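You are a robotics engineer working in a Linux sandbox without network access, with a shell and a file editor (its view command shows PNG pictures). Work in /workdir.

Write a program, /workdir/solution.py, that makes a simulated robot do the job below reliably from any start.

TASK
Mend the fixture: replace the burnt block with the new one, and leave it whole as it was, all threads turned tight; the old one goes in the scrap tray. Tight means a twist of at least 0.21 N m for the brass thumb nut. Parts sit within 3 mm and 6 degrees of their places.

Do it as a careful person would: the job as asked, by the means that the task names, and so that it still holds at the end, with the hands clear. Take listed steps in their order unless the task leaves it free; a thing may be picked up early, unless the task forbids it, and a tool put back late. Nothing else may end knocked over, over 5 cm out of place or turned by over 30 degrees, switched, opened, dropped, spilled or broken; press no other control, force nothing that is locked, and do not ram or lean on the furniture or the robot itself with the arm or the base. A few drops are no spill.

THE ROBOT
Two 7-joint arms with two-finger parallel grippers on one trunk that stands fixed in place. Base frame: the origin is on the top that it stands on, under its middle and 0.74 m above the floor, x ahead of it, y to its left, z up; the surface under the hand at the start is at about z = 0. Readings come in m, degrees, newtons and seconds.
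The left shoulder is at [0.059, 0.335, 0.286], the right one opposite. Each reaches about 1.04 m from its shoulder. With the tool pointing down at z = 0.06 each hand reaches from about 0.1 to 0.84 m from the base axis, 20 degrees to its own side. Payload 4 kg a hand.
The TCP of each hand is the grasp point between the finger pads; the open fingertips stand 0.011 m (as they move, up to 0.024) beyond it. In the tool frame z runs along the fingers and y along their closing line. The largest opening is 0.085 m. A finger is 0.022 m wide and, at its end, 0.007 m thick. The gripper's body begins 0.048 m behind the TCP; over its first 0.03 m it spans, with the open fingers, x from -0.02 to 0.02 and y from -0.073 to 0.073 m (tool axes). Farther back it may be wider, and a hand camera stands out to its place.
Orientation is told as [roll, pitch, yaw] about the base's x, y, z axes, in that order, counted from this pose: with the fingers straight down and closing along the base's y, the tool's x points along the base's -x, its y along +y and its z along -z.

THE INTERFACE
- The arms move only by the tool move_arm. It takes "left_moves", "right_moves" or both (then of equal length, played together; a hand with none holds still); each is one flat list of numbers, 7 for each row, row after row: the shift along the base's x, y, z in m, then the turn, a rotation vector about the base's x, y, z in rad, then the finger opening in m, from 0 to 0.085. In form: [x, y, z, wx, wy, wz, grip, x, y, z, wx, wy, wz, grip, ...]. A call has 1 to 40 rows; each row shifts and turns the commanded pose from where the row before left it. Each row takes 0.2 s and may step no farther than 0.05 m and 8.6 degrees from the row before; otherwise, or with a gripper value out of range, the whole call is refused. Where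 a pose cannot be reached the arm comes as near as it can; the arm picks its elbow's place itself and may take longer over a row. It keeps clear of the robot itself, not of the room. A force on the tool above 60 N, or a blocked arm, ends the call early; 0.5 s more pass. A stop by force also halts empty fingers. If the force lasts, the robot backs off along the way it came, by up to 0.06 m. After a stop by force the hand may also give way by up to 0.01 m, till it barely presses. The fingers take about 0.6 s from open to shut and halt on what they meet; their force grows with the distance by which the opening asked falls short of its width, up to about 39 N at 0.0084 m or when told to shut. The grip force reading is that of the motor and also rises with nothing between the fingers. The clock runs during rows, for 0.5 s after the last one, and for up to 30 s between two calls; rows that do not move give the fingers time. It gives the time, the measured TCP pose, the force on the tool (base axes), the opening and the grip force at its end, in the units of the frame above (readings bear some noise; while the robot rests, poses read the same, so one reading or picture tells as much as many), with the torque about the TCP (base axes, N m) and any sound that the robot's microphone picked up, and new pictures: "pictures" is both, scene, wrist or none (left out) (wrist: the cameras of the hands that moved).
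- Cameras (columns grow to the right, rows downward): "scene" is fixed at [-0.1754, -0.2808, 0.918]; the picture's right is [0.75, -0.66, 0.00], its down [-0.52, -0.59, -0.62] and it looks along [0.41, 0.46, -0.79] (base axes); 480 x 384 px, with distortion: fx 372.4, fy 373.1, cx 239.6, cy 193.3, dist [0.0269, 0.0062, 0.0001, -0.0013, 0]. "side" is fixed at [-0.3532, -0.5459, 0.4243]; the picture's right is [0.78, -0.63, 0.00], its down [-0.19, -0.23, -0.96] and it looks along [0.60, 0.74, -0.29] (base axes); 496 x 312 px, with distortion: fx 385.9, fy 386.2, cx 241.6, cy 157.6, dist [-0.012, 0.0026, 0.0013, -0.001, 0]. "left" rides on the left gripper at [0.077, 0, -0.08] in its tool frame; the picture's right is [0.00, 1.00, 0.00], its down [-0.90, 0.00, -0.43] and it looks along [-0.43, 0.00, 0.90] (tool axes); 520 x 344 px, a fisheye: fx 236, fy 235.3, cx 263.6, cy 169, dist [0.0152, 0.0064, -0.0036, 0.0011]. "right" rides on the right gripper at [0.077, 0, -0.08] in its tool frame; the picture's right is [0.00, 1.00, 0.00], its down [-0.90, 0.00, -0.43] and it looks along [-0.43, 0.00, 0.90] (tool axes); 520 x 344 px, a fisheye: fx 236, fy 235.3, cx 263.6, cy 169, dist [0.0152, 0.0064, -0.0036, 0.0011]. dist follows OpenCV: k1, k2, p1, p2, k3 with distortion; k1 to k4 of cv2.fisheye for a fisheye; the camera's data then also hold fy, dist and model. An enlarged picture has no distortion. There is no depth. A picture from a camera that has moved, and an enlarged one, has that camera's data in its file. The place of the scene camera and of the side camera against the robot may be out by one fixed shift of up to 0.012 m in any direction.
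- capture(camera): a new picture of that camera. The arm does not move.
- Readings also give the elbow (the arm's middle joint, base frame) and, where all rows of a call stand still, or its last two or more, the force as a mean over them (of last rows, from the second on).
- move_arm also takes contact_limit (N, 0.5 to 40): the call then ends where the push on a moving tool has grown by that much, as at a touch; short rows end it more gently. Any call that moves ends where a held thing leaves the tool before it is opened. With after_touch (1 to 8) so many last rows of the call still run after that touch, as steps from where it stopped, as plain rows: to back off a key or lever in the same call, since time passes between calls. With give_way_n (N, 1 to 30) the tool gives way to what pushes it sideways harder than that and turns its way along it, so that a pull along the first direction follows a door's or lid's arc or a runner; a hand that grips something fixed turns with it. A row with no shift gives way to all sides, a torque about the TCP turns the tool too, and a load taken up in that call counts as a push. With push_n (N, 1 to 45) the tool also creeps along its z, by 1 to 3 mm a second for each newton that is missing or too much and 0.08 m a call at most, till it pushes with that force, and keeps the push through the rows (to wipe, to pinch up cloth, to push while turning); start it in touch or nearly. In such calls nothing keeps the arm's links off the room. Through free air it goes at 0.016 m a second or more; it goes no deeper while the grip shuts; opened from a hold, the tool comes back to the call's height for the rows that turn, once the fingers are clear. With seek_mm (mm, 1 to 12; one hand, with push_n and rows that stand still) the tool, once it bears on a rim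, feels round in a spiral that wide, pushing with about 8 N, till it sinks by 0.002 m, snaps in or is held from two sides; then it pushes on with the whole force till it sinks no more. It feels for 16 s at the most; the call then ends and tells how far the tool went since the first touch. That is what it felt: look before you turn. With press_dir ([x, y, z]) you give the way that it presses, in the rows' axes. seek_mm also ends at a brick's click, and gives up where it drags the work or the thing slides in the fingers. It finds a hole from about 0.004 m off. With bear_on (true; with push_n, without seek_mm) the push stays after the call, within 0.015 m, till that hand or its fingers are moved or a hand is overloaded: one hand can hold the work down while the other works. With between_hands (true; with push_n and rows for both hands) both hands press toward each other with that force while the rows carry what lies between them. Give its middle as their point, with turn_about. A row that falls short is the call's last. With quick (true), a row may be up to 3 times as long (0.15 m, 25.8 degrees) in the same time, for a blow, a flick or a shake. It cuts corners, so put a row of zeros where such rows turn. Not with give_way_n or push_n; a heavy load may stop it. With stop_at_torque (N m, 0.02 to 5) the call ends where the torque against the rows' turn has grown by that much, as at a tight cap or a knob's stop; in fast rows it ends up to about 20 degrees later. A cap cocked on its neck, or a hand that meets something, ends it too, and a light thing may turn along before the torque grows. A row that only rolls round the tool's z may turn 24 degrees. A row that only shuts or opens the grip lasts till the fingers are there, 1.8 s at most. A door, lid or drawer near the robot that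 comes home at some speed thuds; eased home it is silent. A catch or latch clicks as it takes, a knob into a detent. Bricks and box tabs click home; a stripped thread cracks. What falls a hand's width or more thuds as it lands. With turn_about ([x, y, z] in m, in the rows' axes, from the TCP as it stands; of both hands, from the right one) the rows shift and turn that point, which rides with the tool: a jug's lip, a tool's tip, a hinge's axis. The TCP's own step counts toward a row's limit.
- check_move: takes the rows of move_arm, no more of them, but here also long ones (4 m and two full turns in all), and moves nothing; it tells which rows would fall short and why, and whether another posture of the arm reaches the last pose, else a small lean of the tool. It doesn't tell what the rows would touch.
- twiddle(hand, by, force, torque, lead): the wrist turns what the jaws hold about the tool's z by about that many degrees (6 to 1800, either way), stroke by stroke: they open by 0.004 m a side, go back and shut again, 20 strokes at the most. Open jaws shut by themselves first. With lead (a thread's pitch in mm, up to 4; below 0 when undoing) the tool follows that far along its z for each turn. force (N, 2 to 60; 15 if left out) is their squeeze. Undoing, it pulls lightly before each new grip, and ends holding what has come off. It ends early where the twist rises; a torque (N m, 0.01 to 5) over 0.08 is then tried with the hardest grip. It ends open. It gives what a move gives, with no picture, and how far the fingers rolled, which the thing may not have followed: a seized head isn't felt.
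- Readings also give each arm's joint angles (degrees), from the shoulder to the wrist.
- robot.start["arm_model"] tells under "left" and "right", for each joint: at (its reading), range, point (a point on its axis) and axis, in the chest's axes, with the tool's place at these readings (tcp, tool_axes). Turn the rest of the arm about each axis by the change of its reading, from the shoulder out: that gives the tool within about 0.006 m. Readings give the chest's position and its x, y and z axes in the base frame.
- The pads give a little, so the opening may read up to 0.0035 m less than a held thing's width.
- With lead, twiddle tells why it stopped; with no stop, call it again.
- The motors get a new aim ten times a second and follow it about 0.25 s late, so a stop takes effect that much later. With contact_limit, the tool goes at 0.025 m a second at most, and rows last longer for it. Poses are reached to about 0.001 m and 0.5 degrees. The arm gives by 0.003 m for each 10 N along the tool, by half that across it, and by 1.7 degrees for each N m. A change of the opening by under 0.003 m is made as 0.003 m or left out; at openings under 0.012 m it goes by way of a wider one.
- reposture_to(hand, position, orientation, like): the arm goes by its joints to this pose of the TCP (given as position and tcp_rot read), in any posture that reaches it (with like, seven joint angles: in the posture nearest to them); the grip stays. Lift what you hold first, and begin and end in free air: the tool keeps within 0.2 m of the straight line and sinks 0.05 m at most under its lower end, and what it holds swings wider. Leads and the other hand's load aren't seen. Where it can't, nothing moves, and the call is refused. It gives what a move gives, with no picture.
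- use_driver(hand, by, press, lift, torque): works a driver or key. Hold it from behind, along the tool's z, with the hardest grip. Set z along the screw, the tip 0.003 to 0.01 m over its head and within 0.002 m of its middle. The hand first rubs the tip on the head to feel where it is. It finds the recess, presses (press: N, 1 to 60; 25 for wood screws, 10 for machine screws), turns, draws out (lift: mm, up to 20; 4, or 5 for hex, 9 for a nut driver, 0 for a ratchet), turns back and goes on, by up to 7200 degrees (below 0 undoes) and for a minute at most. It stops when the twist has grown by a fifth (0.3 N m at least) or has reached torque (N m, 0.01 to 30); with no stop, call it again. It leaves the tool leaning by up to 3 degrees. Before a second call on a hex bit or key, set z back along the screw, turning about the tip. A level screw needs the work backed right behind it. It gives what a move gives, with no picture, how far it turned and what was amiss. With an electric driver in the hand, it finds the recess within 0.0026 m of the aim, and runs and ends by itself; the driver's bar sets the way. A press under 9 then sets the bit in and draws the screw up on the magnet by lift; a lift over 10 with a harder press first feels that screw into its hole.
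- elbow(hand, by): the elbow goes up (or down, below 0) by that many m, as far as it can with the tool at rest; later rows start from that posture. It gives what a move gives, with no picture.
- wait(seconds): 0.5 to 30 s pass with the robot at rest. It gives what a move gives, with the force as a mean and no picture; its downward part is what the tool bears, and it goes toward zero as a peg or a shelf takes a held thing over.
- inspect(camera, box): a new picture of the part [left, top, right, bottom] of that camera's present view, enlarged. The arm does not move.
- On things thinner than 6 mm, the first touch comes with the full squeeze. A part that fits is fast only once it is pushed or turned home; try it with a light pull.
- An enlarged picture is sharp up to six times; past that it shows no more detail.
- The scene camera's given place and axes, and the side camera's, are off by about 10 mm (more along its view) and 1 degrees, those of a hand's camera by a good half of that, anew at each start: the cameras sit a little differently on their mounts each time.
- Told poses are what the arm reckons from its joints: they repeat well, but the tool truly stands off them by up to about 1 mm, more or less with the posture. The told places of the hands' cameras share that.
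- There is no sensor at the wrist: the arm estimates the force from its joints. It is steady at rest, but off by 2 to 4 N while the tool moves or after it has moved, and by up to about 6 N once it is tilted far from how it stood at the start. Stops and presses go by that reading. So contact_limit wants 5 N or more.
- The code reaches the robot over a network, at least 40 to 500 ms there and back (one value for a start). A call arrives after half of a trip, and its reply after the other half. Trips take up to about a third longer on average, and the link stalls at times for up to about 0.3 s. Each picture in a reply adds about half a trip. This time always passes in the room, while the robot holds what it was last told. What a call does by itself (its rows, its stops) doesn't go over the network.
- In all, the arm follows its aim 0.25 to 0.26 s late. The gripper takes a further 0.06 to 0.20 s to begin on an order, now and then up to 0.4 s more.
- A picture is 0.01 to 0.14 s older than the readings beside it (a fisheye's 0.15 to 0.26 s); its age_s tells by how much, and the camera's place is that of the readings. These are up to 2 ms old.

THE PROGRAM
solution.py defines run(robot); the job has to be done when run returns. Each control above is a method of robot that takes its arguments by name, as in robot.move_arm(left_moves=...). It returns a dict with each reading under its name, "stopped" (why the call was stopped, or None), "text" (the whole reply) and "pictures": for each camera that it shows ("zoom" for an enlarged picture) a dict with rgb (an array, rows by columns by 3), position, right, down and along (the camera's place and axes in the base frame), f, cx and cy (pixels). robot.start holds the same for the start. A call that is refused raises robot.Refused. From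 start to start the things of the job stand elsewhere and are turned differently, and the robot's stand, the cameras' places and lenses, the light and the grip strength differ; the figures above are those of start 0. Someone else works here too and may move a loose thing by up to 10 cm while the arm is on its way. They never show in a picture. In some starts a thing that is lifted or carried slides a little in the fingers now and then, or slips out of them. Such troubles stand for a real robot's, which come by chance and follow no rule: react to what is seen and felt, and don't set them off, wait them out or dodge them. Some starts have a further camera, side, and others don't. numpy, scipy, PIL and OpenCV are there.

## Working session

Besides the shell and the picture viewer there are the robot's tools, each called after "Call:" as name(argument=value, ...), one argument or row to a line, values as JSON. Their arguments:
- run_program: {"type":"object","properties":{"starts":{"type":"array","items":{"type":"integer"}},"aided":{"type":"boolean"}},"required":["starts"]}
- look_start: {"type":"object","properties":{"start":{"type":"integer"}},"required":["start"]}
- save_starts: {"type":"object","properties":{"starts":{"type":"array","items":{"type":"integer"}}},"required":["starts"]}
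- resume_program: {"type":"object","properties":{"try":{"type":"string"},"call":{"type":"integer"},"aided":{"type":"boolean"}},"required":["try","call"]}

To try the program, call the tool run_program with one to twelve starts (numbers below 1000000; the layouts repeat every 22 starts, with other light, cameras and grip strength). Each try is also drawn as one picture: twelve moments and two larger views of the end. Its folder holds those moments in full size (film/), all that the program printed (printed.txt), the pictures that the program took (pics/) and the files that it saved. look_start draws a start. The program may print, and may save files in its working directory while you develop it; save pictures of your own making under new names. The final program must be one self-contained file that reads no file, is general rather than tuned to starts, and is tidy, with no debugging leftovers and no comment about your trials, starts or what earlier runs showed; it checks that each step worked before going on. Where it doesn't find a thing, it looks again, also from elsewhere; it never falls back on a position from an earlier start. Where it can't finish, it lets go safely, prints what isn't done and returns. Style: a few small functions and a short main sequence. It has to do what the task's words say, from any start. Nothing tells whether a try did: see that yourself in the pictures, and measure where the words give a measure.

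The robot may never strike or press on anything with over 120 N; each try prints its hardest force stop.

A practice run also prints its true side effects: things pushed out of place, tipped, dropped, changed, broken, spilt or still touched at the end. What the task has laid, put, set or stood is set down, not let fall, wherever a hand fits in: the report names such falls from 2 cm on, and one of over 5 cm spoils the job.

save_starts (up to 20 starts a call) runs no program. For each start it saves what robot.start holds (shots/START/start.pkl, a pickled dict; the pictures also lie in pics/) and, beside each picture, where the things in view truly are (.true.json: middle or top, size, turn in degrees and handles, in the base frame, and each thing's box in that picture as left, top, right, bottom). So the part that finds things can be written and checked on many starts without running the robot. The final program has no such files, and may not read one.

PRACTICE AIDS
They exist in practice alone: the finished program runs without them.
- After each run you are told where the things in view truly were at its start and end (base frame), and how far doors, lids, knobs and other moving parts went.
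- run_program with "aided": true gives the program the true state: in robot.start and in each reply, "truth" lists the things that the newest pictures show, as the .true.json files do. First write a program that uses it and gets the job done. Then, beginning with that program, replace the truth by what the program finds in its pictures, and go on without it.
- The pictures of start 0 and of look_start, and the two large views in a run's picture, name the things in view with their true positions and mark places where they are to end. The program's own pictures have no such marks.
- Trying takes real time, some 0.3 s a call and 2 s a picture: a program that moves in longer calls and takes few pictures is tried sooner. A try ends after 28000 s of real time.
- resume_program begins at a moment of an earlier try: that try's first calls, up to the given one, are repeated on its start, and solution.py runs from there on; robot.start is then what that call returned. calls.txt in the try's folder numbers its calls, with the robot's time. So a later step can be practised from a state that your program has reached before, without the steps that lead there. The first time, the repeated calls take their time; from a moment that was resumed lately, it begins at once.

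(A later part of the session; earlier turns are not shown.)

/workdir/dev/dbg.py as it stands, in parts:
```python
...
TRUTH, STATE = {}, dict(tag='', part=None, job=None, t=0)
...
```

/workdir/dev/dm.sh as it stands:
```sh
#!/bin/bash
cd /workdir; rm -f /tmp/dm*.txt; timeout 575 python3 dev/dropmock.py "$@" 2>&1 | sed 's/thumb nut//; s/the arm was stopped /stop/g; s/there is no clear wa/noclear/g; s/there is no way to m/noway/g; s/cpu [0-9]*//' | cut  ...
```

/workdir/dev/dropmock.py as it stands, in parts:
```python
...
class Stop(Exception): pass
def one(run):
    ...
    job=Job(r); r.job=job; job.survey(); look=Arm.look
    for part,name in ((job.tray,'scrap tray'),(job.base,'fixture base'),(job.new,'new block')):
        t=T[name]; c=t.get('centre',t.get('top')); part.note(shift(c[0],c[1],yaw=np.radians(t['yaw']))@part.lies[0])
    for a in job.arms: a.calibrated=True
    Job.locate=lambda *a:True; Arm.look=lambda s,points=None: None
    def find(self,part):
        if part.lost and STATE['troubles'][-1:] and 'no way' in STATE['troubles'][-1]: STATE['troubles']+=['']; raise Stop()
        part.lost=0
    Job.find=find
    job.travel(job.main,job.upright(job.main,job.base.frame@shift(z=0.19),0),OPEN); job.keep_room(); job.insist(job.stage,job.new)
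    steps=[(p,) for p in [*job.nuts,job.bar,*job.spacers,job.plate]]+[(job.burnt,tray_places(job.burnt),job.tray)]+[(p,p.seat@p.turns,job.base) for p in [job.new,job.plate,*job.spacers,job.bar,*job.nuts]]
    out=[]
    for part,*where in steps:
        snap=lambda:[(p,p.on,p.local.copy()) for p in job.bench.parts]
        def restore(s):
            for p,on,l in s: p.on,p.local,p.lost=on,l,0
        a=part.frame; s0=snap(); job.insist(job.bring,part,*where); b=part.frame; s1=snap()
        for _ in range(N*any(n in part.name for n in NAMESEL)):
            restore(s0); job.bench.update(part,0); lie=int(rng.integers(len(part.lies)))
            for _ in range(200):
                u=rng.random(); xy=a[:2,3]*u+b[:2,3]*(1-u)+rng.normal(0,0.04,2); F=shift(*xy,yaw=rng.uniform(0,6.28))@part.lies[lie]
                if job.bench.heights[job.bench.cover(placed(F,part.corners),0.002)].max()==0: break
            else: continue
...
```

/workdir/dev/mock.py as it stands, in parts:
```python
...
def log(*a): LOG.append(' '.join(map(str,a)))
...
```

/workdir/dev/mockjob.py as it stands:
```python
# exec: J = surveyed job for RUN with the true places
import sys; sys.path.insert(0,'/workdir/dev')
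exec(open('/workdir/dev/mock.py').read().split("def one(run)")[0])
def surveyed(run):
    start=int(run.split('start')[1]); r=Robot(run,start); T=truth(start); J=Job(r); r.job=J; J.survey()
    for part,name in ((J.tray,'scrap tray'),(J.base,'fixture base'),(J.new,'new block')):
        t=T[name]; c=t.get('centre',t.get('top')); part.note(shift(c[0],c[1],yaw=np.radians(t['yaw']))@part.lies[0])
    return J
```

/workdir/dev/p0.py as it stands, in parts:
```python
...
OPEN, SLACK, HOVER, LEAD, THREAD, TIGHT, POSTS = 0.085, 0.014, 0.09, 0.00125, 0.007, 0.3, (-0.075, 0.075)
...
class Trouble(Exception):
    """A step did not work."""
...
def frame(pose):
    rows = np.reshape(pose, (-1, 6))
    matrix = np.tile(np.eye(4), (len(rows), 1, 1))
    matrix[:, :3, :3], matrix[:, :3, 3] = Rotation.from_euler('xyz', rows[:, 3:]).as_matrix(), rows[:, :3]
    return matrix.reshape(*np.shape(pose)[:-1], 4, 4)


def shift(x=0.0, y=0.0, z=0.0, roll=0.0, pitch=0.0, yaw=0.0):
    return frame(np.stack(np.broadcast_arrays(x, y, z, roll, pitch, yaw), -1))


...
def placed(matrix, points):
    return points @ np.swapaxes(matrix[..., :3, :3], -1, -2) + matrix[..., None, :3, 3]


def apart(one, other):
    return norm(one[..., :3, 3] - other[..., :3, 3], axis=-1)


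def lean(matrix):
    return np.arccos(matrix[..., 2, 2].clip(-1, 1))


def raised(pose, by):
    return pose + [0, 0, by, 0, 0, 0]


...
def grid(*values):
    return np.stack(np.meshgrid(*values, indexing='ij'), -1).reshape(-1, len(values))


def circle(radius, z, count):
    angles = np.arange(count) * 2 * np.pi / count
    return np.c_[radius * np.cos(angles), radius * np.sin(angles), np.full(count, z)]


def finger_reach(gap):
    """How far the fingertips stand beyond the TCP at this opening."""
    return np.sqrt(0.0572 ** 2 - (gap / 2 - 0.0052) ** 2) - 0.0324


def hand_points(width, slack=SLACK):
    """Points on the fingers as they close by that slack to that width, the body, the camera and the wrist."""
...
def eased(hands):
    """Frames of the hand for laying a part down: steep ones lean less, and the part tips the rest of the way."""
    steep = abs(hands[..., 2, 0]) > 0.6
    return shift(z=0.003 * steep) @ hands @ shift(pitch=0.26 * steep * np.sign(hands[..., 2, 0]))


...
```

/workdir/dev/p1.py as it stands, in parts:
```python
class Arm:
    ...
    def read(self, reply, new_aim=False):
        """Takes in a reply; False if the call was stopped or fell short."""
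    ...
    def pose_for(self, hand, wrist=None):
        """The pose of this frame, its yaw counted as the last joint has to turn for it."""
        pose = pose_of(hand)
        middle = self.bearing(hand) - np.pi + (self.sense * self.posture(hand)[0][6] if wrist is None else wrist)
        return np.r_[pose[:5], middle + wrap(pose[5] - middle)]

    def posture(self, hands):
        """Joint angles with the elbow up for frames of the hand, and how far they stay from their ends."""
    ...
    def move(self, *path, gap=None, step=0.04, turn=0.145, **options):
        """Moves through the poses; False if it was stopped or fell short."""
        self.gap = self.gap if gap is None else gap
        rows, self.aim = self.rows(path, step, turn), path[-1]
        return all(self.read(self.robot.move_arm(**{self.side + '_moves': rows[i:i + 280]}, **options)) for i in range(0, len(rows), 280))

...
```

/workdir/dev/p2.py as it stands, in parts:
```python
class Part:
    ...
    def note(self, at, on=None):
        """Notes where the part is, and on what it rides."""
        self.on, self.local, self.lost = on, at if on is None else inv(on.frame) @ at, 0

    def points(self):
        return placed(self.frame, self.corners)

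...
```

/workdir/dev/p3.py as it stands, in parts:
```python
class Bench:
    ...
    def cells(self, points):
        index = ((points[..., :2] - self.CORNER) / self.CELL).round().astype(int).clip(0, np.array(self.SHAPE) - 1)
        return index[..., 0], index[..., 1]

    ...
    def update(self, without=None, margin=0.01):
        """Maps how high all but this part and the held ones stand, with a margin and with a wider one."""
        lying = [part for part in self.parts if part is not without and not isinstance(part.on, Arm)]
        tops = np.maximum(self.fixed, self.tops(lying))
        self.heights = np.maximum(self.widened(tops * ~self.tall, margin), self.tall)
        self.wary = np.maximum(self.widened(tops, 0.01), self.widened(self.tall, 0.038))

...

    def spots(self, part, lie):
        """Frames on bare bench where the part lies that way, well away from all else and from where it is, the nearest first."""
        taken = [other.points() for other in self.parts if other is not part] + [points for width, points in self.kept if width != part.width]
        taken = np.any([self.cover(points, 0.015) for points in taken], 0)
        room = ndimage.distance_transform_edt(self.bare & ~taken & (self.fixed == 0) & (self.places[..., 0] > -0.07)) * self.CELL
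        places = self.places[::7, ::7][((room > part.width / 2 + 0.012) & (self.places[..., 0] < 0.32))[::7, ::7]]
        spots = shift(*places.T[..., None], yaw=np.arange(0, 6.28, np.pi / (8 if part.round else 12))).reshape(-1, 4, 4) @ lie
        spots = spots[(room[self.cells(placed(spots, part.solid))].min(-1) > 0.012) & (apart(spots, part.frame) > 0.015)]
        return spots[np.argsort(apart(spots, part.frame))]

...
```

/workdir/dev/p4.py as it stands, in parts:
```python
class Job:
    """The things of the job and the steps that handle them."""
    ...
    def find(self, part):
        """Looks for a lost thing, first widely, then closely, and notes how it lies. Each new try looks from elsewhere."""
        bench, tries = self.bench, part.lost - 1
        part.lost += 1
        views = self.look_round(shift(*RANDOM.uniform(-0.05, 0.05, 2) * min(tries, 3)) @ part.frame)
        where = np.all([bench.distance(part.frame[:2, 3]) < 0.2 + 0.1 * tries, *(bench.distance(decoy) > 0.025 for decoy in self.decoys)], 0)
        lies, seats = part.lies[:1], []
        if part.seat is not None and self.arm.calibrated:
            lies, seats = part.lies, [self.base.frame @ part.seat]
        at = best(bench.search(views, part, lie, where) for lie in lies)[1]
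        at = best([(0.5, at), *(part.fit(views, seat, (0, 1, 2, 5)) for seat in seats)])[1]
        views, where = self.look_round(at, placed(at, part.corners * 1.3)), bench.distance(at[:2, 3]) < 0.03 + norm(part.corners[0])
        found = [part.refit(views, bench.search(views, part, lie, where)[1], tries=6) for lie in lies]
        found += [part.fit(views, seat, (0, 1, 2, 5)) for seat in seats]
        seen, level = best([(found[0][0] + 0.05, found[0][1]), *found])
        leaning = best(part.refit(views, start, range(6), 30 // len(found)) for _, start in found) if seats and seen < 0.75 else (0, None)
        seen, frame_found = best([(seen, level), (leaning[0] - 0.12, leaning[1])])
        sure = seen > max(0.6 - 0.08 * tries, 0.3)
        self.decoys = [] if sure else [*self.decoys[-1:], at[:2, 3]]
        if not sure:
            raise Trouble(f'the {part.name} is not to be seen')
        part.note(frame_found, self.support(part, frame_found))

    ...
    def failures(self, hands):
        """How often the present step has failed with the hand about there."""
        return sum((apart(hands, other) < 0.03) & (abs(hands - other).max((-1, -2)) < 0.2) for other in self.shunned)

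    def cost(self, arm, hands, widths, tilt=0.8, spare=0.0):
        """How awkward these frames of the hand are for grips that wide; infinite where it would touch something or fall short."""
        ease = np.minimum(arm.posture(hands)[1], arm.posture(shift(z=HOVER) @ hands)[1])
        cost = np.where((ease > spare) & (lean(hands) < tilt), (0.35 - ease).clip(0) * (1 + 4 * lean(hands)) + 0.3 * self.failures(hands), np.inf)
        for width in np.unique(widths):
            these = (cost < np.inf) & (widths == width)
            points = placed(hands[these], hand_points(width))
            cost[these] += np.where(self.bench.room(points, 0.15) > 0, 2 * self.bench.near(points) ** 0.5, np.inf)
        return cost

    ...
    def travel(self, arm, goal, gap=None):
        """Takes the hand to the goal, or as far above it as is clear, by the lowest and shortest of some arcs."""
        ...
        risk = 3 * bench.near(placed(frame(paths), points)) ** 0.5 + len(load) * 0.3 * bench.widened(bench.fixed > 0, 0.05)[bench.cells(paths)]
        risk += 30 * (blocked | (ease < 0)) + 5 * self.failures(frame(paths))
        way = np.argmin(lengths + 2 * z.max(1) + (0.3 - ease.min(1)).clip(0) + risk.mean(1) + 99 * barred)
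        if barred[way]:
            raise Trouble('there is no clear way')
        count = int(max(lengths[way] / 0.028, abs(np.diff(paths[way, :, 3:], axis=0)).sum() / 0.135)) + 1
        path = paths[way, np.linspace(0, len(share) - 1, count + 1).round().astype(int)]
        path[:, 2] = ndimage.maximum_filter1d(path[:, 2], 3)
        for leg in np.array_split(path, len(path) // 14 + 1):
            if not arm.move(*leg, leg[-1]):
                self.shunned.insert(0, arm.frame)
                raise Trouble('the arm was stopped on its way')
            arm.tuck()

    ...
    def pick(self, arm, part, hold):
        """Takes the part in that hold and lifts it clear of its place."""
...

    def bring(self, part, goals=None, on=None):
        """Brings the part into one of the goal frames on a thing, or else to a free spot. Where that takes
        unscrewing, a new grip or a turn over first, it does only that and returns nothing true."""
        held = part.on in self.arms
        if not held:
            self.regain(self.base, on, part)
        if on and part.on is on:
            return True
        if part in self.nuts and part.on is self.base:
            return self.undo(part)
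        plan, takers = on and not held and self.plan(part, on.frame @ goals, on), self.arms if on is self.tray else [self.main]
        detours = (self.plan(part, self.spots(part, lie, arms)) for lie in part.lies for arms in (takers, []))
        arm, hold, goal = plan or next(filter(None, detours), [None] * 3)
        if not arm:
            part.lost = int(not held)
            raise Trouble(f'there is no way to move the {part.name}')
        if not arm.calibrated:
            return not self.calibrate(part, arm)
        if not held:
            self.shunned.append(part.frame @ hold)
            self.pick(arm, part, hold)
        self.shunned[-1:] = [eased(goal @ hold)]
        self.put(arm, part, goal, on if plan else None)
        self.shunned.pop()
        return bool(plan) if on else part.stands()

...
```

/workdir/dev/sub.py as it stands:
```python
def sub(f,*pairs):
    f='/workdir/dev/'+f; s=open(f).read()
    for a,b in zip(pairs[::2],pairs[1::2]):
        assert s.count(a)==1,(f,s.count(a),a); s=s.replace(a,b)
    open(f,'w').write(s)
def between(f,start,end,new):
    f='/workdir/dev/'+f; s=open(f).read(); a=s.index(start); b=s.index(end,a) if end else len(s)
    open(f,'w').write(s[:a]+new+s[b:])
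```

```bash
cd /workdir; for f in $(grep -l "n 16 FAIL" /tmp/dm*.txt); do echo "## $f"; head -1 $f | cut -c1-150; grep -v -E "^(==|recentre)" $f | sed 's/ F \[.*q / q /; s/  */ /g' | cut -c1-140 | sed -n 2,16p; done
```

```text
## /tmp/dm28_24.txt
28 spacer back lie 1 at [ 0.269 -0.275] yaw 0.53 gap 36 n 16 FAIL there is no clear way cpu 15 ['there is no clear wa', 'there is no clear wa'] []
plan 32 none
plan 468 none
plan 1650 none
plan 202 left from [ 0.27 -0.27 0.03 -0. -0. 0.53] to [ 0.24 -0.29 0.03 0. -0. 1.18]
refit put 1 spacer [ 240 -288 10] lean 90 by [0. 0. 0.] seen 1
plan 32 none
plan 468 left from [ 0.24 -0.28 0.03 0. -0.52 -1.96] to [ 0.31 -0.52 0.02 -0. 1.05 1.57]
TROUBLE there is no clear way | spacer [ 240 -288 22] lean 90 
plan 468 left from [ 0.24 -0.28 0.11 0. -0.52 -1.96] to [ 0.28 -0.53 0.02 0. 1.05 1.57]
TROUBLE there is no clear way | spacer [ 240 -288 92] lean 90 
plan 468 left from [ 0.24 -0.28 0.18 0. -0.52 -1.96] to [ 0.31 -0.52 0.02 0. 1.05 1.57]
TROUBLE there is no clear way | spacer [ 240 -288 162] lean 90 
plan 468 left from [ 0.24 -0.28 0.2 0. -0.52 -1.96] to [ 0.28 -0.53 0.02 0. 1.05 1.57]
TROUBLE there is no clear way | spacer [ 240 -288 183] lean 90 
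plan 468 left from [ 0.24 -0.28 0.2 0. -0.52 -1.96] to [ 0.31 -0.52 0.02 0. 1.05 1.57]
## /tmp/dm32_1.txt
32 spacer off lie 1 at [ 0.227 -0.224] yaw -2.51 gap 12 n 16 FAIL the arm was stopped on i cpu 23 ['the arm was stopped ', 'the arm was stopped '] ['M
plan 20 none
plan 1647 none
plan 230 left from [ 0.23 -0.22 0.03 0. -0.26 2.2 ] to [ 0.2 0.17 0.03 0. -0.26 2.75]
refit put 1 spacer [205 168 10] lean 90 by [0. 0. 0.] seen 1
plan 20 right from [ 0.21 0.18 0.03 0. -0.52 -1.96] to [ 0.28 0.18 0.02 -0. 1.05 3.14]
EVENT ['MAST'] right [0.261 0.183 0.094] [ 0. 29. -165.] [106. 45. 37. 100. 2. 29. -68.]
TROUBLE the arm was stopped on its way | spacer [266 185 81] lean 146 
plan 20 none
plan 1647 none
plan 230 right from [ 0.26 0.18 0.17 0. 0.45 -2.84] to [ 0.17 0.18 0.03 0. -0.52 -1.96]
refit put 1 spacer [170 168 10] lean 90 by [0. 0. 0.] seen 1
plan 20 right from [ 0.17 0.18 0.03 0. -0.52 -1.96] to [ 0.28 0.18 0.02 -0. 1.05 3.14]
EVENT ['MAST'] right [0.27 0.185 0.074] [ -0. 35. -179.] [108. 52. 36. 93. 11. 37. -92.]
TROUBLE the arm was stopped on its way | spacer [274 184 65] lean 147 
plan 20 none
## /tmp/dm32_13.txt
32 new block back lie 2 at [ 0.175 -0.281] yaw 0.66 gap 49 n 16 FAIL there is no clear way cpu 9 ['there is no clear wa', 'there is no clear wa'] []
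plan 2 none
plan 112 none
plan 1565 left from [ 0.18 -0.28 0.05 0. -0.52 -2.48] to [ 0.2 -0.43 0.02 -0. 1.05 1.05]
refit put 1 new block [ 188 -445 15] lean 0 by [0. 0. 0.] seen 1
plan 2 left from [ 0.19 -0.44 0.03 0. -0.52 -2.09] to [ 0.2 -0.1 0.08 0. -0.52 1.87]
TROUBLE there is no clear way | new block [ 188 -445 15] lean 0 
plan 2 left from [ 0.19 -0.44 0.03 0. -0.52 -2.09] to [ 0.2 -0.1 0.08 0. -0.52 1.87]
TROUBLE there is no clear way | new block [ 188 -445 15] lean 0 
plan 2 left from [ 0.19 -0.44 0.03 0. -0.52 -2.09] to [ 0.2 -0.1 0.08 0. -0.52 1.87]
TROUBLE there is no clear way | new block [ 188 -445 15] lean 0 
plan 2 left from [ 0.19 -0.44 0.03 0. -0.52 -2.09] to [ 0.2 -0.1 0.08 0. -0.52 1.87]
TROUBLE there is no clear way | new block [ 188 -445 15] lean 0 
plan 2 left from [ 0.19 -0.44 0.03 0. -0.52 -2.09] to [ 0.2 -0.1 0.08 0. -0.52 1.87]
TROUBLE there is no clear way | new block [ 188 -445 15] lean 0 
plan 2 left from [ 0.19 -0.44 0.03 0. -0.52 -2.09] to [ 0.2 -0.1 0.08 0. -0.52 1.87]
## /tmp/dm32_24.txt
32 spacer back lie 1 at [0.168 0.04 ] yaw -1.39 gap 5 n 16 FAIL the arm was stopped on i cpu 25 ['the arm was stopped ', 'the arm was stopped '] ['MAS
plan 32 none
plan 304 right from [ 0.17 0.05 0.03 0. -0.52 -1.39] to [ 0.28 0.18 0.02 -0. 1.05 3.14]
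EVENT ['MAST'] right [0.252 0.154 0.082] [ 0. 33. -179.] [108. 47. 33. 100. 17. 35. -97.]
TROUBLE the arm was stopped on its way | spacer [256 146 68] lean 149 
plan 304 none
plan 1674 none
plan 241 right from [ 0.25 0.15 0.15 0. 0.51 -3.12] to [ 0.17 0.18 0.03 0. -0.52 -1.96]
refit put 1 spacer [170 168 10] lean 90 by [0. 0. 0.] seen 1
plan 32 none
plan 304 right from [ 0.17 0.18 0.03 0. -0.52 -1.96] to [ 0.28 0.18 0.02 -0. 1.05 3.14]
EVENT ['MAST'] right [0.27 0.185 0.073] [ -0. 35. -179.] [106. 51. 33. 93. 15. 38. -96.]
TROUBLE the arm was stopped on its way | spacer [274 184 65] lean 147 
plan 304 none
plan 1674 none
plan 241 right from [ 0.27 0.18 0.15 -0. 0.47 -3.12] to [ 0.17 0.18 0.03 0. -0.52 -1.96]
```

```bash
cd /workdir; ls runs | sed 's/_start.*//' | uniq -c | tr '\n' ' '; echo; grep -h "^OUT" runs/026_*/log.txt | grep -c ok; grep "^OUT FAIL" runs/026_*/log.txt | sed 's/runs.026_start//; s/.log.txt:OUT FAIL//; s/  */ /g' | cut -c1-210; echo; grep -h "^OUT ok" runs/026_*/log.txt | grep drop | sed 's/OUT ok//; s/  */ /g' | awk -F'|' '{print $1 "|" $2}' | sed 's/ e \[.*\]//' | sort | cut -c1-80 | paste - - | column -t -s$'\t'
```

```text
      1 003       1 004       1 005       1 006       1 007       1 008       1 009       1 010       6 011      12 012       4 013       4 014       1 015      10 016       1 017       1 018      10 019       6 020       1 021       1 022       1 023       8 024      12 025       8 026       1 027      12 028 
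27
31 thumb nut off drop 438 | [195 59 65] lean 90 e [ 0.2 -0.9 0. ] tilt 90 | ['there is no way to move ', 'the is not to be seen', 'the is not to be seen', 'the is not to be seen', 'the is not to be seen']
31 spacer off drop 320 | [248 170 10] lean 90 e [-0.5 -0.7 -1. ] tilt 90 | ['the arm was stopped on i', 'the arm was stopped on i', 'the arm was stopped on i', 'the arm was stopped on i', 'the arm was stopped o
31 spacer off 64 | None | ['the arm was stopped on i', 'the arm was stopped on i', 'the arm was stopped on i', 'the arm was stopped on i', 'the arm was stopped on i']
31 nest plate off 52 | None | ['the arm was stopped on i', 'the arm was stopped on i', 'the arm was stopped on i', 'the arm was stopped on i', 'the arm was stopped on i']
31 burnt block back 40 | None | ['there is no way to move ', 'the arm was stopped on i', 'the arm was stopped on i', 'the arm was stopped on i', 'the arm was stopped on i']
31 new block back drop 200 | [ 247 -133 15] lean 0 e [ 0.1 -0.6 0. ] yaw -0.2 tilt 0 | ['the fingers met somethin', 'the fingers met somethin', 'the fingers met somethin', 'the fingers met somethin', 'the arm w
35 new block off 370 | None | ['the arm was stopped on i', 'the arm was stopped on i', 'the arm was stopped on i', 'the arm was stopped on i', 'the arm was stopped on i']
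35 press bar off drop 420 | None | ['the is not to be seen', 'the is not to be seen', 'the is not to be seen', 'the is not to be seen', 'the is not to be seen']
35 spacer off drop 407 | [251 -18 10] lean 90 e [ 1.1 -0.5 -1. ] tilt 90 | ['the is not to be seen', 'the is not to be seen', 'the is not to be seen', 'the arm was stopped on i', 'the arm was stopped on i']
35 nest plate back drop 211 | [184 119 73] lean 40 e [0.8 0.3 0.4] yaw -0.1 tilt 39 | ['the arm was stopped on i', 'the arm was stopped on i', 'the fingers missed the ', 'the arm was stopped on i', 'the arm was
37 thumb nut back drop 315 | [337 28 13] lean 90 e [-0.6 1. 0. ] tilt 90 | ['the arm was stopped on i', 'the arm was stopped on i', 'the arm was stopped on i', 'the arm was stopped on i', 'the arm was stopped o
37 thumb nut back 63 | None | ['the arm was stopped on i', 'the arm was stopped on i', 'the arm was stopped on i', 'the arm was stopped on i', 'the arm was stopped on i']
38 thumb nut off drop 159 | [205 139 65] lean 90 e [-0.5 0.5 0. ] tilt 90 | ['the arm was stopped on i', 'the arm was stopped on i', 'the arm was stopped on i', 'the arm was stopped on i', 'the arm was stopped 
38 thumb nut off 65 | None | ['the arm was stopped on i', 'the arm was stopped on i', 'the arm was stopped on i', 'the arm was stopped on i', 'the arm was stopped on i']
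38 thumb nut off 66 | None | ['the arm was stopped on i', 'the arm was stopped on i', 'the arm was stopped on i', 'the arm was stopped on i', 'the arm was stopped on i']
38 press bar off 62 | None | ['the arm was stopped on i', 'the arm was stopped on i', 'the arm was stopped on i', 'the arm was stopped on i', 'the arm was stopped on i']
38 spacer off 53 | None | ['there is no way to move ', 'the arm was stopped on i', 'the arm was stopped on i', 'the arm was stopped on i', 'the arm was stopped on i']
38 spacer off 68 | None | ['there is no way to move ', 'the arm was stopped on i', 'the arm was stopped on i', 'the arm was stopped on i', 'the arm was stopped on i']
38 nest plate off 62 | None | ['the arm was stopped on i', 'the arm was stopped on i', 'the arm was stopped on i', 'the arm was stopped on i', 'the arm was stopped on i']
38 burnt block back 51 | None | ['there is no way to move ', 'the arm was stopped on i', 'the arm was stopped on i', 'the arm was stopped on i', 'the arm was stopped on i']
38 new block back 72 | None | ['the arm was stopped on i', 'the arm was stopped on i', 'the arm was stopped on i', 'the arm was stopped on i', 'the arm was stopped on i']
41 new block off 436 | [ 80 -208 15] lean 0 e [-0.4 0.2 0. ] yaw -0.2 tilt 0 | ['there is no way to move ', 'there is no way to move ', 'there is no way to move ', 'there is no way to move ', 'there is no way t
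41 press bar off drop 410 | [124 117 -3] lean 2 e [ 43.7 -88.5 115.3] yaw 1.8 tilt 0 | ['there is no way to move ', 'there is no way to move ', 'there is no way to move ', 'there is no way to move ', 'there is 
41 spacer off drop 431 | [ 269 -109 10] lean 90 e [-136.6 72.1 90. ] tilt 0 | ['the is not to be seen', 'the is not to be seen', 'the is not to be seen', 'the is not where it was', 'the is not to be seen']
41 nest plate off drop 365 | [203 -99 23] lean 49 e [-35.2 126.6 59.6] yaw 30.8 tilt 0 | ['there is no way to move ', 'the is not to be seen', 'the is not to be seen', 'there is no way to move ', 'there is no w
41 burnt block back drop 458 | [224 -62 22] lean 133 e [-56.2 90.2 44.6] yaw 14.1 tilt 0 | ['the is not to be seen', 'there is no way to move ', 'the is not to be seen', 'the is not to be seen', 'there is no wa
41 new block back 470 | [ 81 -208 15] lean 0 e [-0.6 0.3 0. ] yaw -0.2 tilt 0 | ['there is no way to move ', 'there is no way to move ', 'there is no way to move ', 'there is no way to move ', 'there is no way 
46 thumb nut off drop 507 | [165 498 141] lean 0 e [ 1.1 0.5 -0.6] tilt 0 | ['the did not come away', 'the did not come away', 'the did not come away', 'the did not come away', 'the did not come away']
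46 press bar off 506 | [143 566 112] lean 0 e [ 0.8 0.4 -0.3] yaw -0.6 tilt 0 | ['the did not come away', 'the did not come away', 'the is not to be seen', 'the is not to be seen', 'the did not come away']
46 spacer off 386 | [ 70 272 10] lean 90 e [ 82. 219.3 90. ] tilt 0 | ['there is no way to move ', 'the is not to be seen', 'the is not to be seen', 'the is not to be seen', 'the is not to be seen']
46 spacer off 428 | [ 75 262 32] lean 67 e [ 77.2 228.8 67.7] tilt 0 | ['there is no way to move ', 'the is not to be seen', 'the is not to be seen', 'the is not to be seen', 'the is not to be seen']
46 nest plate off 338 | [-78 816 -24] lean 75 e [ 222.4 -249.6 106.8] yaw 5.9 tilt 0 | ['there is no way to move ', 'the is not to be seen', 'the is not to be seen', 'the is not to be seen', 'there is no clear 
46 burnt block back 461 | None | ['there is no way to move ', 'the is not to be seen', 'the is not to be seen', 'the is not to be seen', 'the is not to be seen']
46 new block back drop 265 | [308 220 15] lean 0 e [1.3 0.1 0. ] yaw 0.2 tilt 0 | []
54 thumb nut off drop 418 | [179 -14 139] lean 177 e [ 0.6 0.2 -6. ] tilt 0 | ['the did not come away', 'the is not to be seen', 'the arm was stopped on i', 'the arm was stopped on i', 'the arm was stopped on i
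54 nest plate off drop 532 | [ 100 -153 6] lean 0 e [0.6 0. 0. ] yaw -0.6 tilt 0 | ['the fingers missed the ', 'the fingers missed the ', 'the fingers missed the ', 'the fingers missed the ', 'the fingers misse
54 new block back drop 245 | [ 22 -127 15] lean 180 e [ 0.3 -0. 0. ] yaw 0.3 tilt 180 | ['the arm was stopped on i', 'the arm was stopped on i', 'the arm was stopped on i', 'the arm was stopped on i', 'the arm 
bash: column: command not found
```

```bash
cd /workdir; grep -H "^DROP" runs/0*/printed.txt | sed 's/runs.//; s/.printed.txt:DROP//' | grep -v "^026" | cut -c1-80 | paste - - | column -t -s$'\t'
```

```text
bash: column: command not found
```

```bash
cd /workdir; grep -h "^OUT ok" runs/026_*/log.txt | grep drop | sed 's/OUT ok//; s/  */ /g' | awk -F'|' '{print $1 "|" $2}' | sed 's/ e \[.*\]//' | sort | cut -c1-80 | paste - - ; echo;  grep -H "^DROP" runs/0*/printed.txt | sed 's/runs.//; s/.printed.txt:DROP//; s/  */ /g' | grep -v "^026" | cut -c1-80 | paste - -
```

```text
 burnt block back drop 128 | [ 244 -210 17] lean 173 yaw -0.3 tilt 180 	 burnt block back drop 165 | [201 -85 67] lean 0 yaw -0.3 tilt 0 
 burnt block back drop 55 | [237 -78 19] lean 0 yaw 0.1 tilt 0 	 new block back drop 98 | [205 130 76] lean 0 yaw 0.5 tilt 0 
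 press bar back drop 104 | [273 335 13] lean 0 yaw 0.1 tilt 0 	 press bar off drop 387 | [266 139 -3] lean 3 yaw 0.3 tilt 180 
 spacer back drop 100 | [ 32 152 15] lean 0 tilt 0 	 spacer back drop 187 | [-41 103 10] lean 90 tilt 90 
 spacer back drop 94 | [137 52 15] lean 0 tilt 0 	 spacer back drop 98 | [222 254 15] lean 0 tilt 0 
 spacer off drop 101 | [ 35 173 15] lean 0 tilt 0 	 spacer off drop 172 | [ 102 -105 10] lean 90 tilt 90 
 spacer off drop 70 | [153 189 67] lean 0 tilt 0 	 spacer off drop 85 | [224 85 101] lean 0 tilt 0 
 spacer off drop 97 | [120 -53 15] lean 0 tilt 0 	 thumb nut back drop 97 | [ 83 117 8] lean 0 tilt 0 
 thumb nut off drop 218 | [256 693 19] lean 152 tilt 0 	 thumb nut off drop 58 | [228 251 8] lean 0 tilt 0 
 thumb nut off drop 60 | [ 1 151 8] lean 0 tilt 180 	 thumb nut off drop 70 | [318 -27 8] lean 0 tilt 0 
 thumb nut off drop 71 | [ 181 -291 8] lean 0 tilt 180 	 thumb nut off drop 72 | [143 97 8] lean 0 tilt 0 

016_start0 nest plate 0.124	016_start5 thumb nut 0.167
016_start8 thumb nut 0.059	020_start0 thumb nut put [0.1693 0.1269 0.1355]
020_start14 thumb nut put [ 0.2753 -0.0387 0.1875]	025_start26 nest plate pick [0.1999 0.5772 0.1367]
025_start33 thumb nut put [0.2572 0.2056 0.1978]	028_start48 new block put [0.2321 0.1231 0.1006]
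028_start76 spacer put [0.2098 0.1445 0.1251]	028_start76 nest plate put [ 0.2081 -0.4521 0.1038]
```

```bash
cd /workdir; n=$(grep -n "fingers missed the nest" runs/026_start54/log.txt | head -1 | cut -d: -f1); sed -n "$((n-12)),$((n+1))p" runs/026_start54/log.txt | sed 's/  */ /g' | cut -c1-200; grep -n "^plan" runs/026_start54/log.txt | awk -F: -v n=$n '$1>n' | head -8 | cut -c1-130
```

```text
plan 700 left from [ 0.1 -0.18 0.03 0. 0.26 1.62] to [ 0.21 -0.4 0.03 -0. 0.26 1.05]
 l 1269 1984.5 [ 101.9 -182.8 125.4] [-0.3 15. 92.3] F [ 0.3 -1. 3.3] T -0.04 o 66.0 0.0 q [ -64 -40 -128 104 -51 45 49] hardest press of base, trunk or arm so far: 64 N
refit locate 1 nest plate [ 101 -153 6] lean 0 e [ 0.4 -0. 0. ] yaw -0.5 tilt 0 by [0.2 0.1 0. ] seen 1.0
 l 1271 1986.1 [ 102.4 -182.9 43. ] [-0.3 15. 92.3] F [ 0.1 -1.3 4.6] T -0.13 o 66.0 0.1 q [ -74 -45 -144 108 -59 31 57] hardest press of base, trunk or arm so far: 64 N
 l 1272 1987.2 [ 101.2 -182.8 43.2] [-0.3 15. 92.2] F [-0.2 -0.1 4.4] T -0.11 o 66.0 0.1 q [ -74 -45 -144 108 -59 31 57] hardest press of base, trunk or arm so far: 64 N
 l 1273 1988.2 [ 102.1 -182.9 43.3] [ 0.2 14.9 92.4] F [-0.5 0.1 4.9] T -0.13 o 66.0 0.0 q [ -74 -45 -144 108 -59 31 57] hardest press of base, trunk or arm so far: 64 N
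refit locate 1 nest plate [ 101 -153 6] lean 0 e [ 0.4 -0.4 0. ] yaw -0.5 tilt 0 by [-0. 0.3 0. ] seen 0.83
 l 1275 1989.6 [ 102.3 -182. 30.9] [ 0.2 14.8 92.8] F [ 1.1 -1.5 4.4] T -0.05 o 66.0 0.1 q [ -75 -46 -145 108 -61 30 59] hardest press of base, trunk or arm so far: 64 N
 l 1276 1990.6 [ 102.4 -182.1 31.4] [ 0.2 14.9 92.8] F [ 1.1 -1.4 4.4] T -0.05 o 66.0 0.0 q [ -75 -46 -145 108 -61 30 59] hardest press of base, trunk or arm so far: 64 N
 l 1277 1991.6 [ 102. -183.2 30.2] [ 0.2 14.8 92.3] F [-0.1 -2.4 4.4] T 0.11 o 66.0 0.0 q [ -75 -46 -145 108 -61 30 59] hardest press of base, trunk or arm so far: 64 N
 l 1278 1992.8 [ 102.1 -183.4 31.3] [ 0.2 14.9 92.3] F [ 0.1 -1.6 5. ] T 0.0 o 66.0 0.2 q [ -75 -46 -145 108 -61 30 59] hardest press of base, trunk or arm so far: 64 N
 l 1279 1993.8 [ 101.4 -183.2 32.4] [-0.2 15. 92.6] F [-1.7 -1.2 6.3] T -0.12 o 43.2 0.1 q [ -75 -46 -145 108 -61 30 59] hardest press of base, trunk or arm so far: 64 N
TROUBLE the fingers missed the nest plate | nest plate [ 100 -153 7] lean 0 e [ 2.9 0.2 -1.3] yaw 0.3 tilt 0
 l 1280 1994.9 [ 101.8 -182.4 31. ] [-0.2 15. 92.6] F [-1. -1.2 3. ] T 0.03 o 57.3 0.0 q [ -75 -46 -145 108 -61 29 59] hardest press of base, trunk or arm so far: 64 N
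1544:plan 0 none
1545:plan 700 left from [ 0.1  -0.18  0.04  0.    0.26  1.62] to [ 0.21 -0.4   0.04 -0.    0.26  1.05]
1572:plan 0 none
1573:plan 700 left from [ 0.1  -0.18  0.04  0.    0.26  1.62] to [ 0.21 -0.4   0.04 -0.    0.26  1.05]
1599:plan 0 none
1600:plan 700 left from [ 0.1  -0.18  0.04  0.    0.26  1.62] to [ 0.21 -0.4   0.04 -0.    0.26  1.05]
1625:plan 0 none
1626:plan 700 left from [ 0.1  -0.18  0.04  0.    0.26  1.62] to [ 0.21 -0.4   0.04 -0.    0.26  1.05]
```

```bash
cd /workdir/dev; python3 - <<'E'
from sub import *
sub('p4.py',
'return sum((apart(hands, other) < 0.03) &','return sum((apart(hands, other) < 0.06) &',
'''        cost = np.where((ease > spare) & (lean(hands) < tilt), (0.35 - ease).clip(0) * (1 + 4 * lean(hands)) + 0.3 * self.failures(hands), np.inf)
''','''        failed = self.failures(hands)
        cost = np.where((ease > spare) & (lean(hands) < tilt) & (failed < 3), (0.35 - ease).clip(0) * (1 + 4 * lean(hands)) + 0.3 * failed, np.inf)
''',
'''        sure = seen > max(0.6 - 0.08 * tries, 0.3)
''','''        sure = seen > max(0.6 - 0.08 * tries, 0.3) and placed(frame_found, part.corners)[:, 2].min() > -0.005
''',
'''        if not arm:
            part.lost = int(not held)
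            raise Trouble(f'there is no way to move the {part.name}')
''','''        if not arm:
            if not part.on:
                self.drag(part)
            part.lost = int(not held)
            raise Trouble(f'there is no way to move the {part.name}')
''',
'''    def bring(self, part''','''    def drag(self, part):
        """Draws a part that is hemmed in toward the open, with the shut fingertips pressed on it."""
        self.bench.update(part, 0.0025)
        way = self.bench.way_out(part)
        pitch, yaw = grid([0, 0.26, -0.26, 0.52, -0.52], np.arange(0, 6.28, 0.13)).T
        hands = shift(*part.frame[:3, 3], pitch=pitch, yaw=yaw) @ shift(z=finger_reach(0))
        costs = np.array([self.cost(arm, hands, 0) + self.cost(arm, shift(*way) @ hands, 0) + lean(hands) for arm in self.arms])
        if costs.min() < np.inf:
            arm = self.arms[costs.min(1).argmin()]
            pose = arm.pose_for(hands[costs.min(0).argmin()])
            self.travel(arm, raised(pose, HOVER), 0.001)
            arm.move(pose, pose, contact_limit=6)
            arm.move(arm.aim, arm.aim + np.r_[way, 0, 0, 0], step=0.003, push_n=6, press_dir=[0, 0, -1])
            arm.aim = arm.pose

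    def bring(self, part''')
sub('p3.py',
'''    def spots(self, part, lie):''','''    def way_out(self, part):
        """The short shift that takes the part farthest from all that stands higher than its underside."""
        free, ways = self.heights < part.points()[:, 2].min() + 0.006, circle(0.04, 0, 16)
        room = ndimage.distance_transform_edt(free) - ndimage.distance_transform_edt(~free)
        return ways[sum(room[self.cells(placed(part.frame, part.solid) + share * ways[:, None])].min(1) for share in (0.5, 1)).argmax()]

    def spots(self, part, lie):''')
sub('dropmock.py',
'''        if part.lost and STATE['troubles'][-1:] and 'no way' in STATE['troubles'][-1]: STATE['troubles']+=['']; raise Stop()
''','''        if part.lost and STATE['troubles'][-1:] and 'no way' in STATE['troubles'][-1]:
            if not STATE.pop('dragged',0): STATE['troubles']+=['']; raise Stop()
''',
'''    Job.find=find
''','''    Job.find=find
    drag=Job.drag
    def drag2(self,part):
        t=STATE['t'],r.st['time']; drag(self,part)
        if r.st['time']>t[1]: self.bench.update(part,0.0025); w=self.bench.way_out(part); part.note(shift(*w*0.8)@part.frame); STATE['dragged']=1; log('DRAG',w.round(3)); r.events.append('drag')
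    Job.drag=drag2
''')
E
cd ..; dev/dm.sh 025_start22,025_start28,025_start32,026_start35 spacer,block,plate 3
```

```text
22 burnt block back lie 1 at [0.232 0.088] yaw -0.47 gap 6 n 4 ok  ['noway', 'stop'] ['drag', 'MAST']
22 burnt block back lie 3 at [ 0.228 -0.043] yaw 2.95 gap 5 n 6 ok  ['stop', 'stop'] ['CAB', 'MAST']
22 new block back lie 1 at [ 0.146 -0.03 ] yaw -1.76 gap 26 n 4 ok  ['stop'] ['MAST']
28 spacer off lie 1 at [0.299 0.091] yaw -0.59 gap 8 n 4 ok  ['noway', 'noway'] ['drag', 'drag']
28 burnt block back lie 1 at [ 0.024 -0.12 ] yaw -1.48 gap 20 n 5 ok  ['noclear', 'stop'] ['LIMIT7']
28 burnt block back lie 2 at [ 0.107 -0.086] yaw 1.60 gap 5 n 3 FAIL   ['noway', ''] ['SHO']
28 new block back lie 1 at [0.206 0.292] yaw 2.80 gap 9 n 4 ok  ['stop'] ['MAST']
28 new block back lie 1 at [0.212 0.206] yaw 0.92 gap 5 n 5 ok  ['noway', 'stop'] ['drag', 'MAST']
28 spacer back lie 1 at [0.281 0.043] yaw -0.84 gap 18 n 5 ok  ['noway', 'stop'] ['drag', 'MAST']
28 spacer back lie 1 at [0.284 0.112] yaw 1.17 gap 20 n 6 ok  ['noway', 'noway'] ['drag', 'drag', 'MAST']
28 spacer back lie 1 at [ 0.269 -0.275] yaw 0.53 gap 36 n 16 FAIL nocleary  ['noclear', 'noclear'] []
32 spacer off lie 1 at [ 0.227 -0.224] yaw -2.51 gap 12 n 16 FAIL stopon i  ['stop', 'stop'] ['MAST', 'MAST', 'MAST', 'MAST']
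32 spacer off lie 1 at [0.127 0.032] yaw -0.57 gap 8 n 5 ok  ['noway', 'stop'] ['drag', 'MAST', 'MAST']
32 nest plate off lie 0 at [ 0.113 -0.159] yaw 1.93 gap 12 n 2 ok  ['noway'] ['drag']
32 new block back lie 2 at [ 0.175 -0.281] yaw 0.66 gap 49 n 6 ok  ['noclear', 'noclear'] []
32 nest plate back lie 0 at [ 0.101 -0.238] yaw 2.57 gap 23 n 2 ok  ['noway'] ['drag']
32 spacer back lie 1 at [0.205 0.147] yaw -2.83 gap 17 n 3 ok  ['stop'] ['MAST']
32 spacer back lie 1 at [0.168 0.04 ] yaw -1.39 gap 5 n 16 FAIL stopon i  ['stop', 'stop'] ['MAST', 'MAST', 'MAST', 'MAST']
35 nest plate off lie 0 at [0.107 0.178] yaw -1.66 gap 8 n 2 ok  ['noway'] ['drag']
35 burnt block back lie 2 at [ 0.18 -0.03] yaw -2.44 gap 4 n 3 ok  ['stop'] ['MAST']
35 burnt block back lie 2 at [ 0.3   -0.084] yaw -2.13 gap 12 n 3 ok  ['stop'] ['MAST']
35 new block back lie 3 at [ 0.178 -0.071] yaw 1.60 gap 22 n 3 ok  [] ['DEV']
('burnt block', 0) 1111
('burnt block', 1) 345
('burnt block', 2) F332
('burnt block', 3) 6
('nest plate', 0) 111111111111112121112111
('new block', 0) 2121
('new block', 1) 4454
('new block', 2) 262
('new block', 3) 3
('spacer', 0) 111111111111111111111111
('spacer', 1) 22124333224156FF533F2333
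```

```bash
cd /workdir; cat > /tmp/t1.py <<'E'
exec(open('/workdir/dev/mockjob.py').read())
J=surveyed('025_start28'); a=J.arms[0]; J.arm=a
s=np.array([0.24,-0.28,0.11,0,-0.52,-1.96]); g=np.array([0.28,-0.53,0.04,0,1.05,1.57])
s=a.pose_for(frame(s)); g=a.pose_for(frame(g)); print(s.round(2),g.round(2))
J.bench.update()
for u in np.linspace(0,1,11):
    p=s+u*(g-s); j,e=a.posture(frame(p)); print(p.round(2),np.degrees(j).round(),e.round(2),J.bench.room(placed(frame(p),hand_points(0.02,0))).round(3))
E
python3 /tmp/t1.py; grep -E "^plan|EVENT" $(grep -l "^32 spacer off.*n 16 FAIL" /tmp/dm*.txt) | cut -c1-130 | sed 's/  */ /g' | grep -v none | head -24
```

```text
[ 0.24 -0.28  0.11  0.   -0.52 -1.96] [ 0.28 -0.53  0.04 -0.    1.05 -4.71]
[ 0.24 -0.28  0.11  0.   -0.52 -1.96] [ 63.  44.   0.  88. -42.  35. -99.] 0.48 0.083
[ 0.24 -0.31  0.1  -0.   -0.36 -2.24] [  65.   52.    0.   68.  -23.   53. -104.] 0.69 0.076
[ 0.25 -0.33  0.1  -0.   -0.21 -2.51] [  69.   61.    0.   47.  -12.   70. -101.] 0.32 0.07
[ 0.25 -0.36  0.09 -0.   -0.05 -2.79] [ 73.  70.   0.  25.  -3.  85. -93.] -0.07 0.064
[ 0.26 -0.38  0.08 -0.    0.11 -3.06] [ 77.  82.   0.   0.   6.  97. -81.] -0.5 0.056
[ 0.26 -0.4   0.08 -0.    0.27 -3.34] [ 80.  80.   0.   7.  14.  88. -69.] -0.38 0.048
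[ 0.26 -0.43  0.07 -0.    0.42 -3.61] [ 83.  72.   0.  30.  22.  65. -63.] 0.02 -1.0
[ 0.27 -0.46  0.06 -0.    0.58 -3.89] [ 83.  67.   0.  47.  31.  44. -59.] 0.32 -1.0
[ 0.27 -0.48  0.05 -0.    0.74 -4.16] [ 81.  65.   0.  59.  45.  21. -60.] 0.29 -1.0
[ 0.28 -0.5   0.05 -0.    0.89 -4.44] [  76.   67.    0.   65.  157.    3. -158.] -1.14 0.023
[ 0.28 -0.53  0.04 -0.    1.05 -4.71] [  70.   73.    0.   61. -123.   21.  135.] -0.54 0.018
plan 230 left from [ 0.23 -0.22 0.03 0. -0.26 2.2 ] to [ 0.2 0.17 0.03 0. -0.26 2.75]
plan 20 right from [ 0.21 0.18 0.03 0. -0.52 -1.96] to [ 0.28 0.18 0.02 -0. 1.05 3.14]
EVENT ['MAST'] right [0.242 0.184 0.055] [ 0. 23. -177.] [104. 50. 35. 93. -6. 37. -73.]
plan 230 right from [ 0.24 0.18 0.13 0. 0.33 -3.08] to [ 0.17 0.18 0.03 0. -0.52 -1.96]
plan 20 right from [ 0.17 0.18 0.03 0. -0.52 -1.96] to [ 0.28 0.18 0.02 -0. 1.05 3.14]
EVENT ['MAST'] right [0.265 0.153 0.118] [ 0. 37. -174.] [ 107. 42. 30. 102. 30. 36. -104.]
plan 230 right from [ 0.26 0.14 0.2 0. 0.58 -2.99] to [ 0.17 0.18 0.03 0. -0.52 -1.96]
plan 20 right from [ 0.17 0.18 0.03 0. -0.52 -1.96] to [ 0.28 0.18 0.02 -0. 1.05 3.14]
EVENT ['MAST'] right [0.217 0.183 0.054] [ 0. 29. -162.] [104. 46. 24. 103. 24. 25. -90.]
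plan 230 right from [ 0.21 0.18 0.12 -0. 0.45 -2.77] to [ 0.17 0.18 0.03 0. -0.52 -1.96]
plan 20 right from [ 0.17 0.18 0.03 0. -0.52 -1.96] to [ 0.28 0.18 0.02 -0. 1.05 3.14]
EVENT ['MAST'] right [0.262 0.22 0.125] [ -0. 35. -170.] [105. 46. 31. 90. 19. 40. -88.]
plan 230 right from [ 0.26 0.23 0.2 -0. 0.58 -2.93] to [ 0.17 0.18 0.03 0. -0.52 -1.96]
plan 20 right from [ 0.17 0.18 0.03 0. -0.52 -1.96] to [ 0.28 0.18 0.02 -0. 1.05 3.14]
EVENT ['MAST'] right [0.253 0.234 0.054] [ -0. 29. -164.] [102. 52. 30. 91. 7. 31. -74.]
plan 230 right from [ 0.25 0.24 0.12 -0. 0.45 -2.8 ] to [ 0.17 0.18 0.03 0. -0.52 -1.96]
plan 20 right from [ 0.17 0.18 0.03 0. -0.52 -1.96] to [ 0.28 0.18 0.02 -0. 1.05 3.14]
EVENT ['MAST'] right [0.249 0.184 0.055] [ 0. 31. -177.] [103. 50. 27. 94. 18. 36. -97.]
plan 230 right from [ 0.24 0.18 0.13 0. 0.47 -3.09] to [ 0.17 0.18 0.03 0. -0.52 -1.96]
plan 20 right from [ 0.17 0.18 0.03 0. -0.52 -1.96] to [ 0.28 0.18 0.02 -0. 1.05 3.14]
EVENT ['MAST'] right [0.279 0.195 0.122] [ -0. 40. -180.] [ 107. 49. 32. 90. 23. 45. -101.]
plan 230 right from [ 0.28 0.21 0.2 -0. 0.6 -3.14] to [ 0.17 0.18 0.03 0. -0.52 -1.96]
plan 20 right from [ 0.17 0.18 0.03 0. -0.52 -1.96] to [ 0.28 0.18 0.02 -0. 1.05 3.14]
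EVENT ['MAST'] right [0.282 0.16 0.107] [ 0. 32. 178.] [106. 46. 37. 95. 9. 40. -88.]
```

```bash
cd /workdir/dev; python3 - <<'E'
from sub import *
sub('p4.py',
'''            self.pick(arm, part, hold)
        self.shunned[-1:] = [eased(goal @ hold)]
''','''            self.pick(arm, part, hold)
            self.shunned.pop()
        self.shunned.append(eased(goal @ hold))
''','len(path) // 14 + 1','len(path) // 8 + 1')
E
cd ..; dev/dm.sh 025_start22,025_start28,025_start32,026_start35 spacer,block,plate 3
```

```text
22 burnt block back lie 1 at [0.232 0.088] yaw -0.47 gap 6 n 4 ok  ['noway', 'stop'] ['drag', 'MAST']
22 spacer back lie 1 at [ 0.342 -0.419] yaw -1.22 gap 48 n 4 ok  ['noclear'] ['DEV']
22 spacer back lie 1 at [ 0.302 -0.386] yaw -2.30 gap 77 n 3 ok  [] ['DEV']
28 spacer off lie 1 at [0.299 0.091] yaw -0.59 gap 8 n 4 ok  ['noway', 'noway'] ['drag', 'drag']
28 burnt block back lie 1 at [ 0.024 -0.12 ] yaw -1.48 gap 20 n 5 ok  ['noclear', 'the burnt block did '] ['LIMIT7', 'LIMIT7', 'LI
28 burnt block back lie 2 at [ 0.107 -0.086] yaw 1.60 gap 5 n 3 FAIL   ['noway', ''] ['SHO']
28 new block back lie 1 at [0.206 0.292] yaw 2.80 gap 9 n 4 ok  ['stop'] ['MAST']
28 new block back lie 1 at [0.212 0.206] yaw 0.92 gap 5 n 5 ok  ['noway', 'stop'] ['drag', 'MAST']
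28 spacer back lie 1 at [0.281 0.043] yaw -0.84 gap 18 n 4 ok  ['noway'] ['drag']
28 spacer back lie 1 at [0.284 0.112] yaw 1.17 gap 20 n 5 ok  ['noway', 'noway'] ['drag', 'drag']
28 spacer back lie 1 at [ 0.269 -0.275] yaw 0.53 gap 36 n 7 ok  ['noclear', 'noclear'] []
32 spacer off lie 1 at [ 0.286 -0.214] yaw -1.08 gap 6 n 2 FAIL   ['noway', ''] []
32 spacer off lie 1 at [ 0.301 -0.293] yaw 2.92 gap 5 n 3 ok  ['noway'] ['drag']
32 nest plate off lie 0 at [ 0.106 -0.177] yaw 1.65 gap 15 n 2 ok  ['noway'] ['drag']
32 burnt block back lie 3 at [0.133 0.156] yaw 3.07 gap 20 n 5 ok  ['stop'] ['MAST']
32 spacer back lie 1 at [ 0.203 -0.307] yaw 0.97 gap 62 n 6 ok  ['stop', 'stop'] ['MAST', 'MAST', 'MAST', 'MAST']
32 spacer back lie 0 at [ 0.279 -0.193] yaw -0.67 gap 5 n 2 FAIL   ['noway', ''] []
32 spacer back lie 0 at [ 0.311 -0.188] yaw 1.08 gap 4 n 2 FAIL   ['noway', ''] []
35 nest plate off lie 0 at [0.107 0.178] yaw -1.66 gap 8 n 2 ok  ['noway'] ['drag']
35 burnt block back lie 2 at [ 0.3   -0.084] yaw -2.13 gap 12 n 3 ok  ['stop'] ['MAST']
35 new block back lie 3 at [ 0.178 -0.071] yaw 1.60 gap 22 n 3 ok  [] ['DEV']
('burnt block', 0) 11
('burnt block', 1) 3452
('burnt block', 2) F132
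('burnt block', 3) 45
('nest plate', 0) 111111111111121111112111
('new block', 0) 21111
('new block', 1) 3454
('new block', 2) 22
('new block', 3) 3
('spacer', 0) 111111111111FF11111111
('spacer', 1) 221243332241457222F3462333
```

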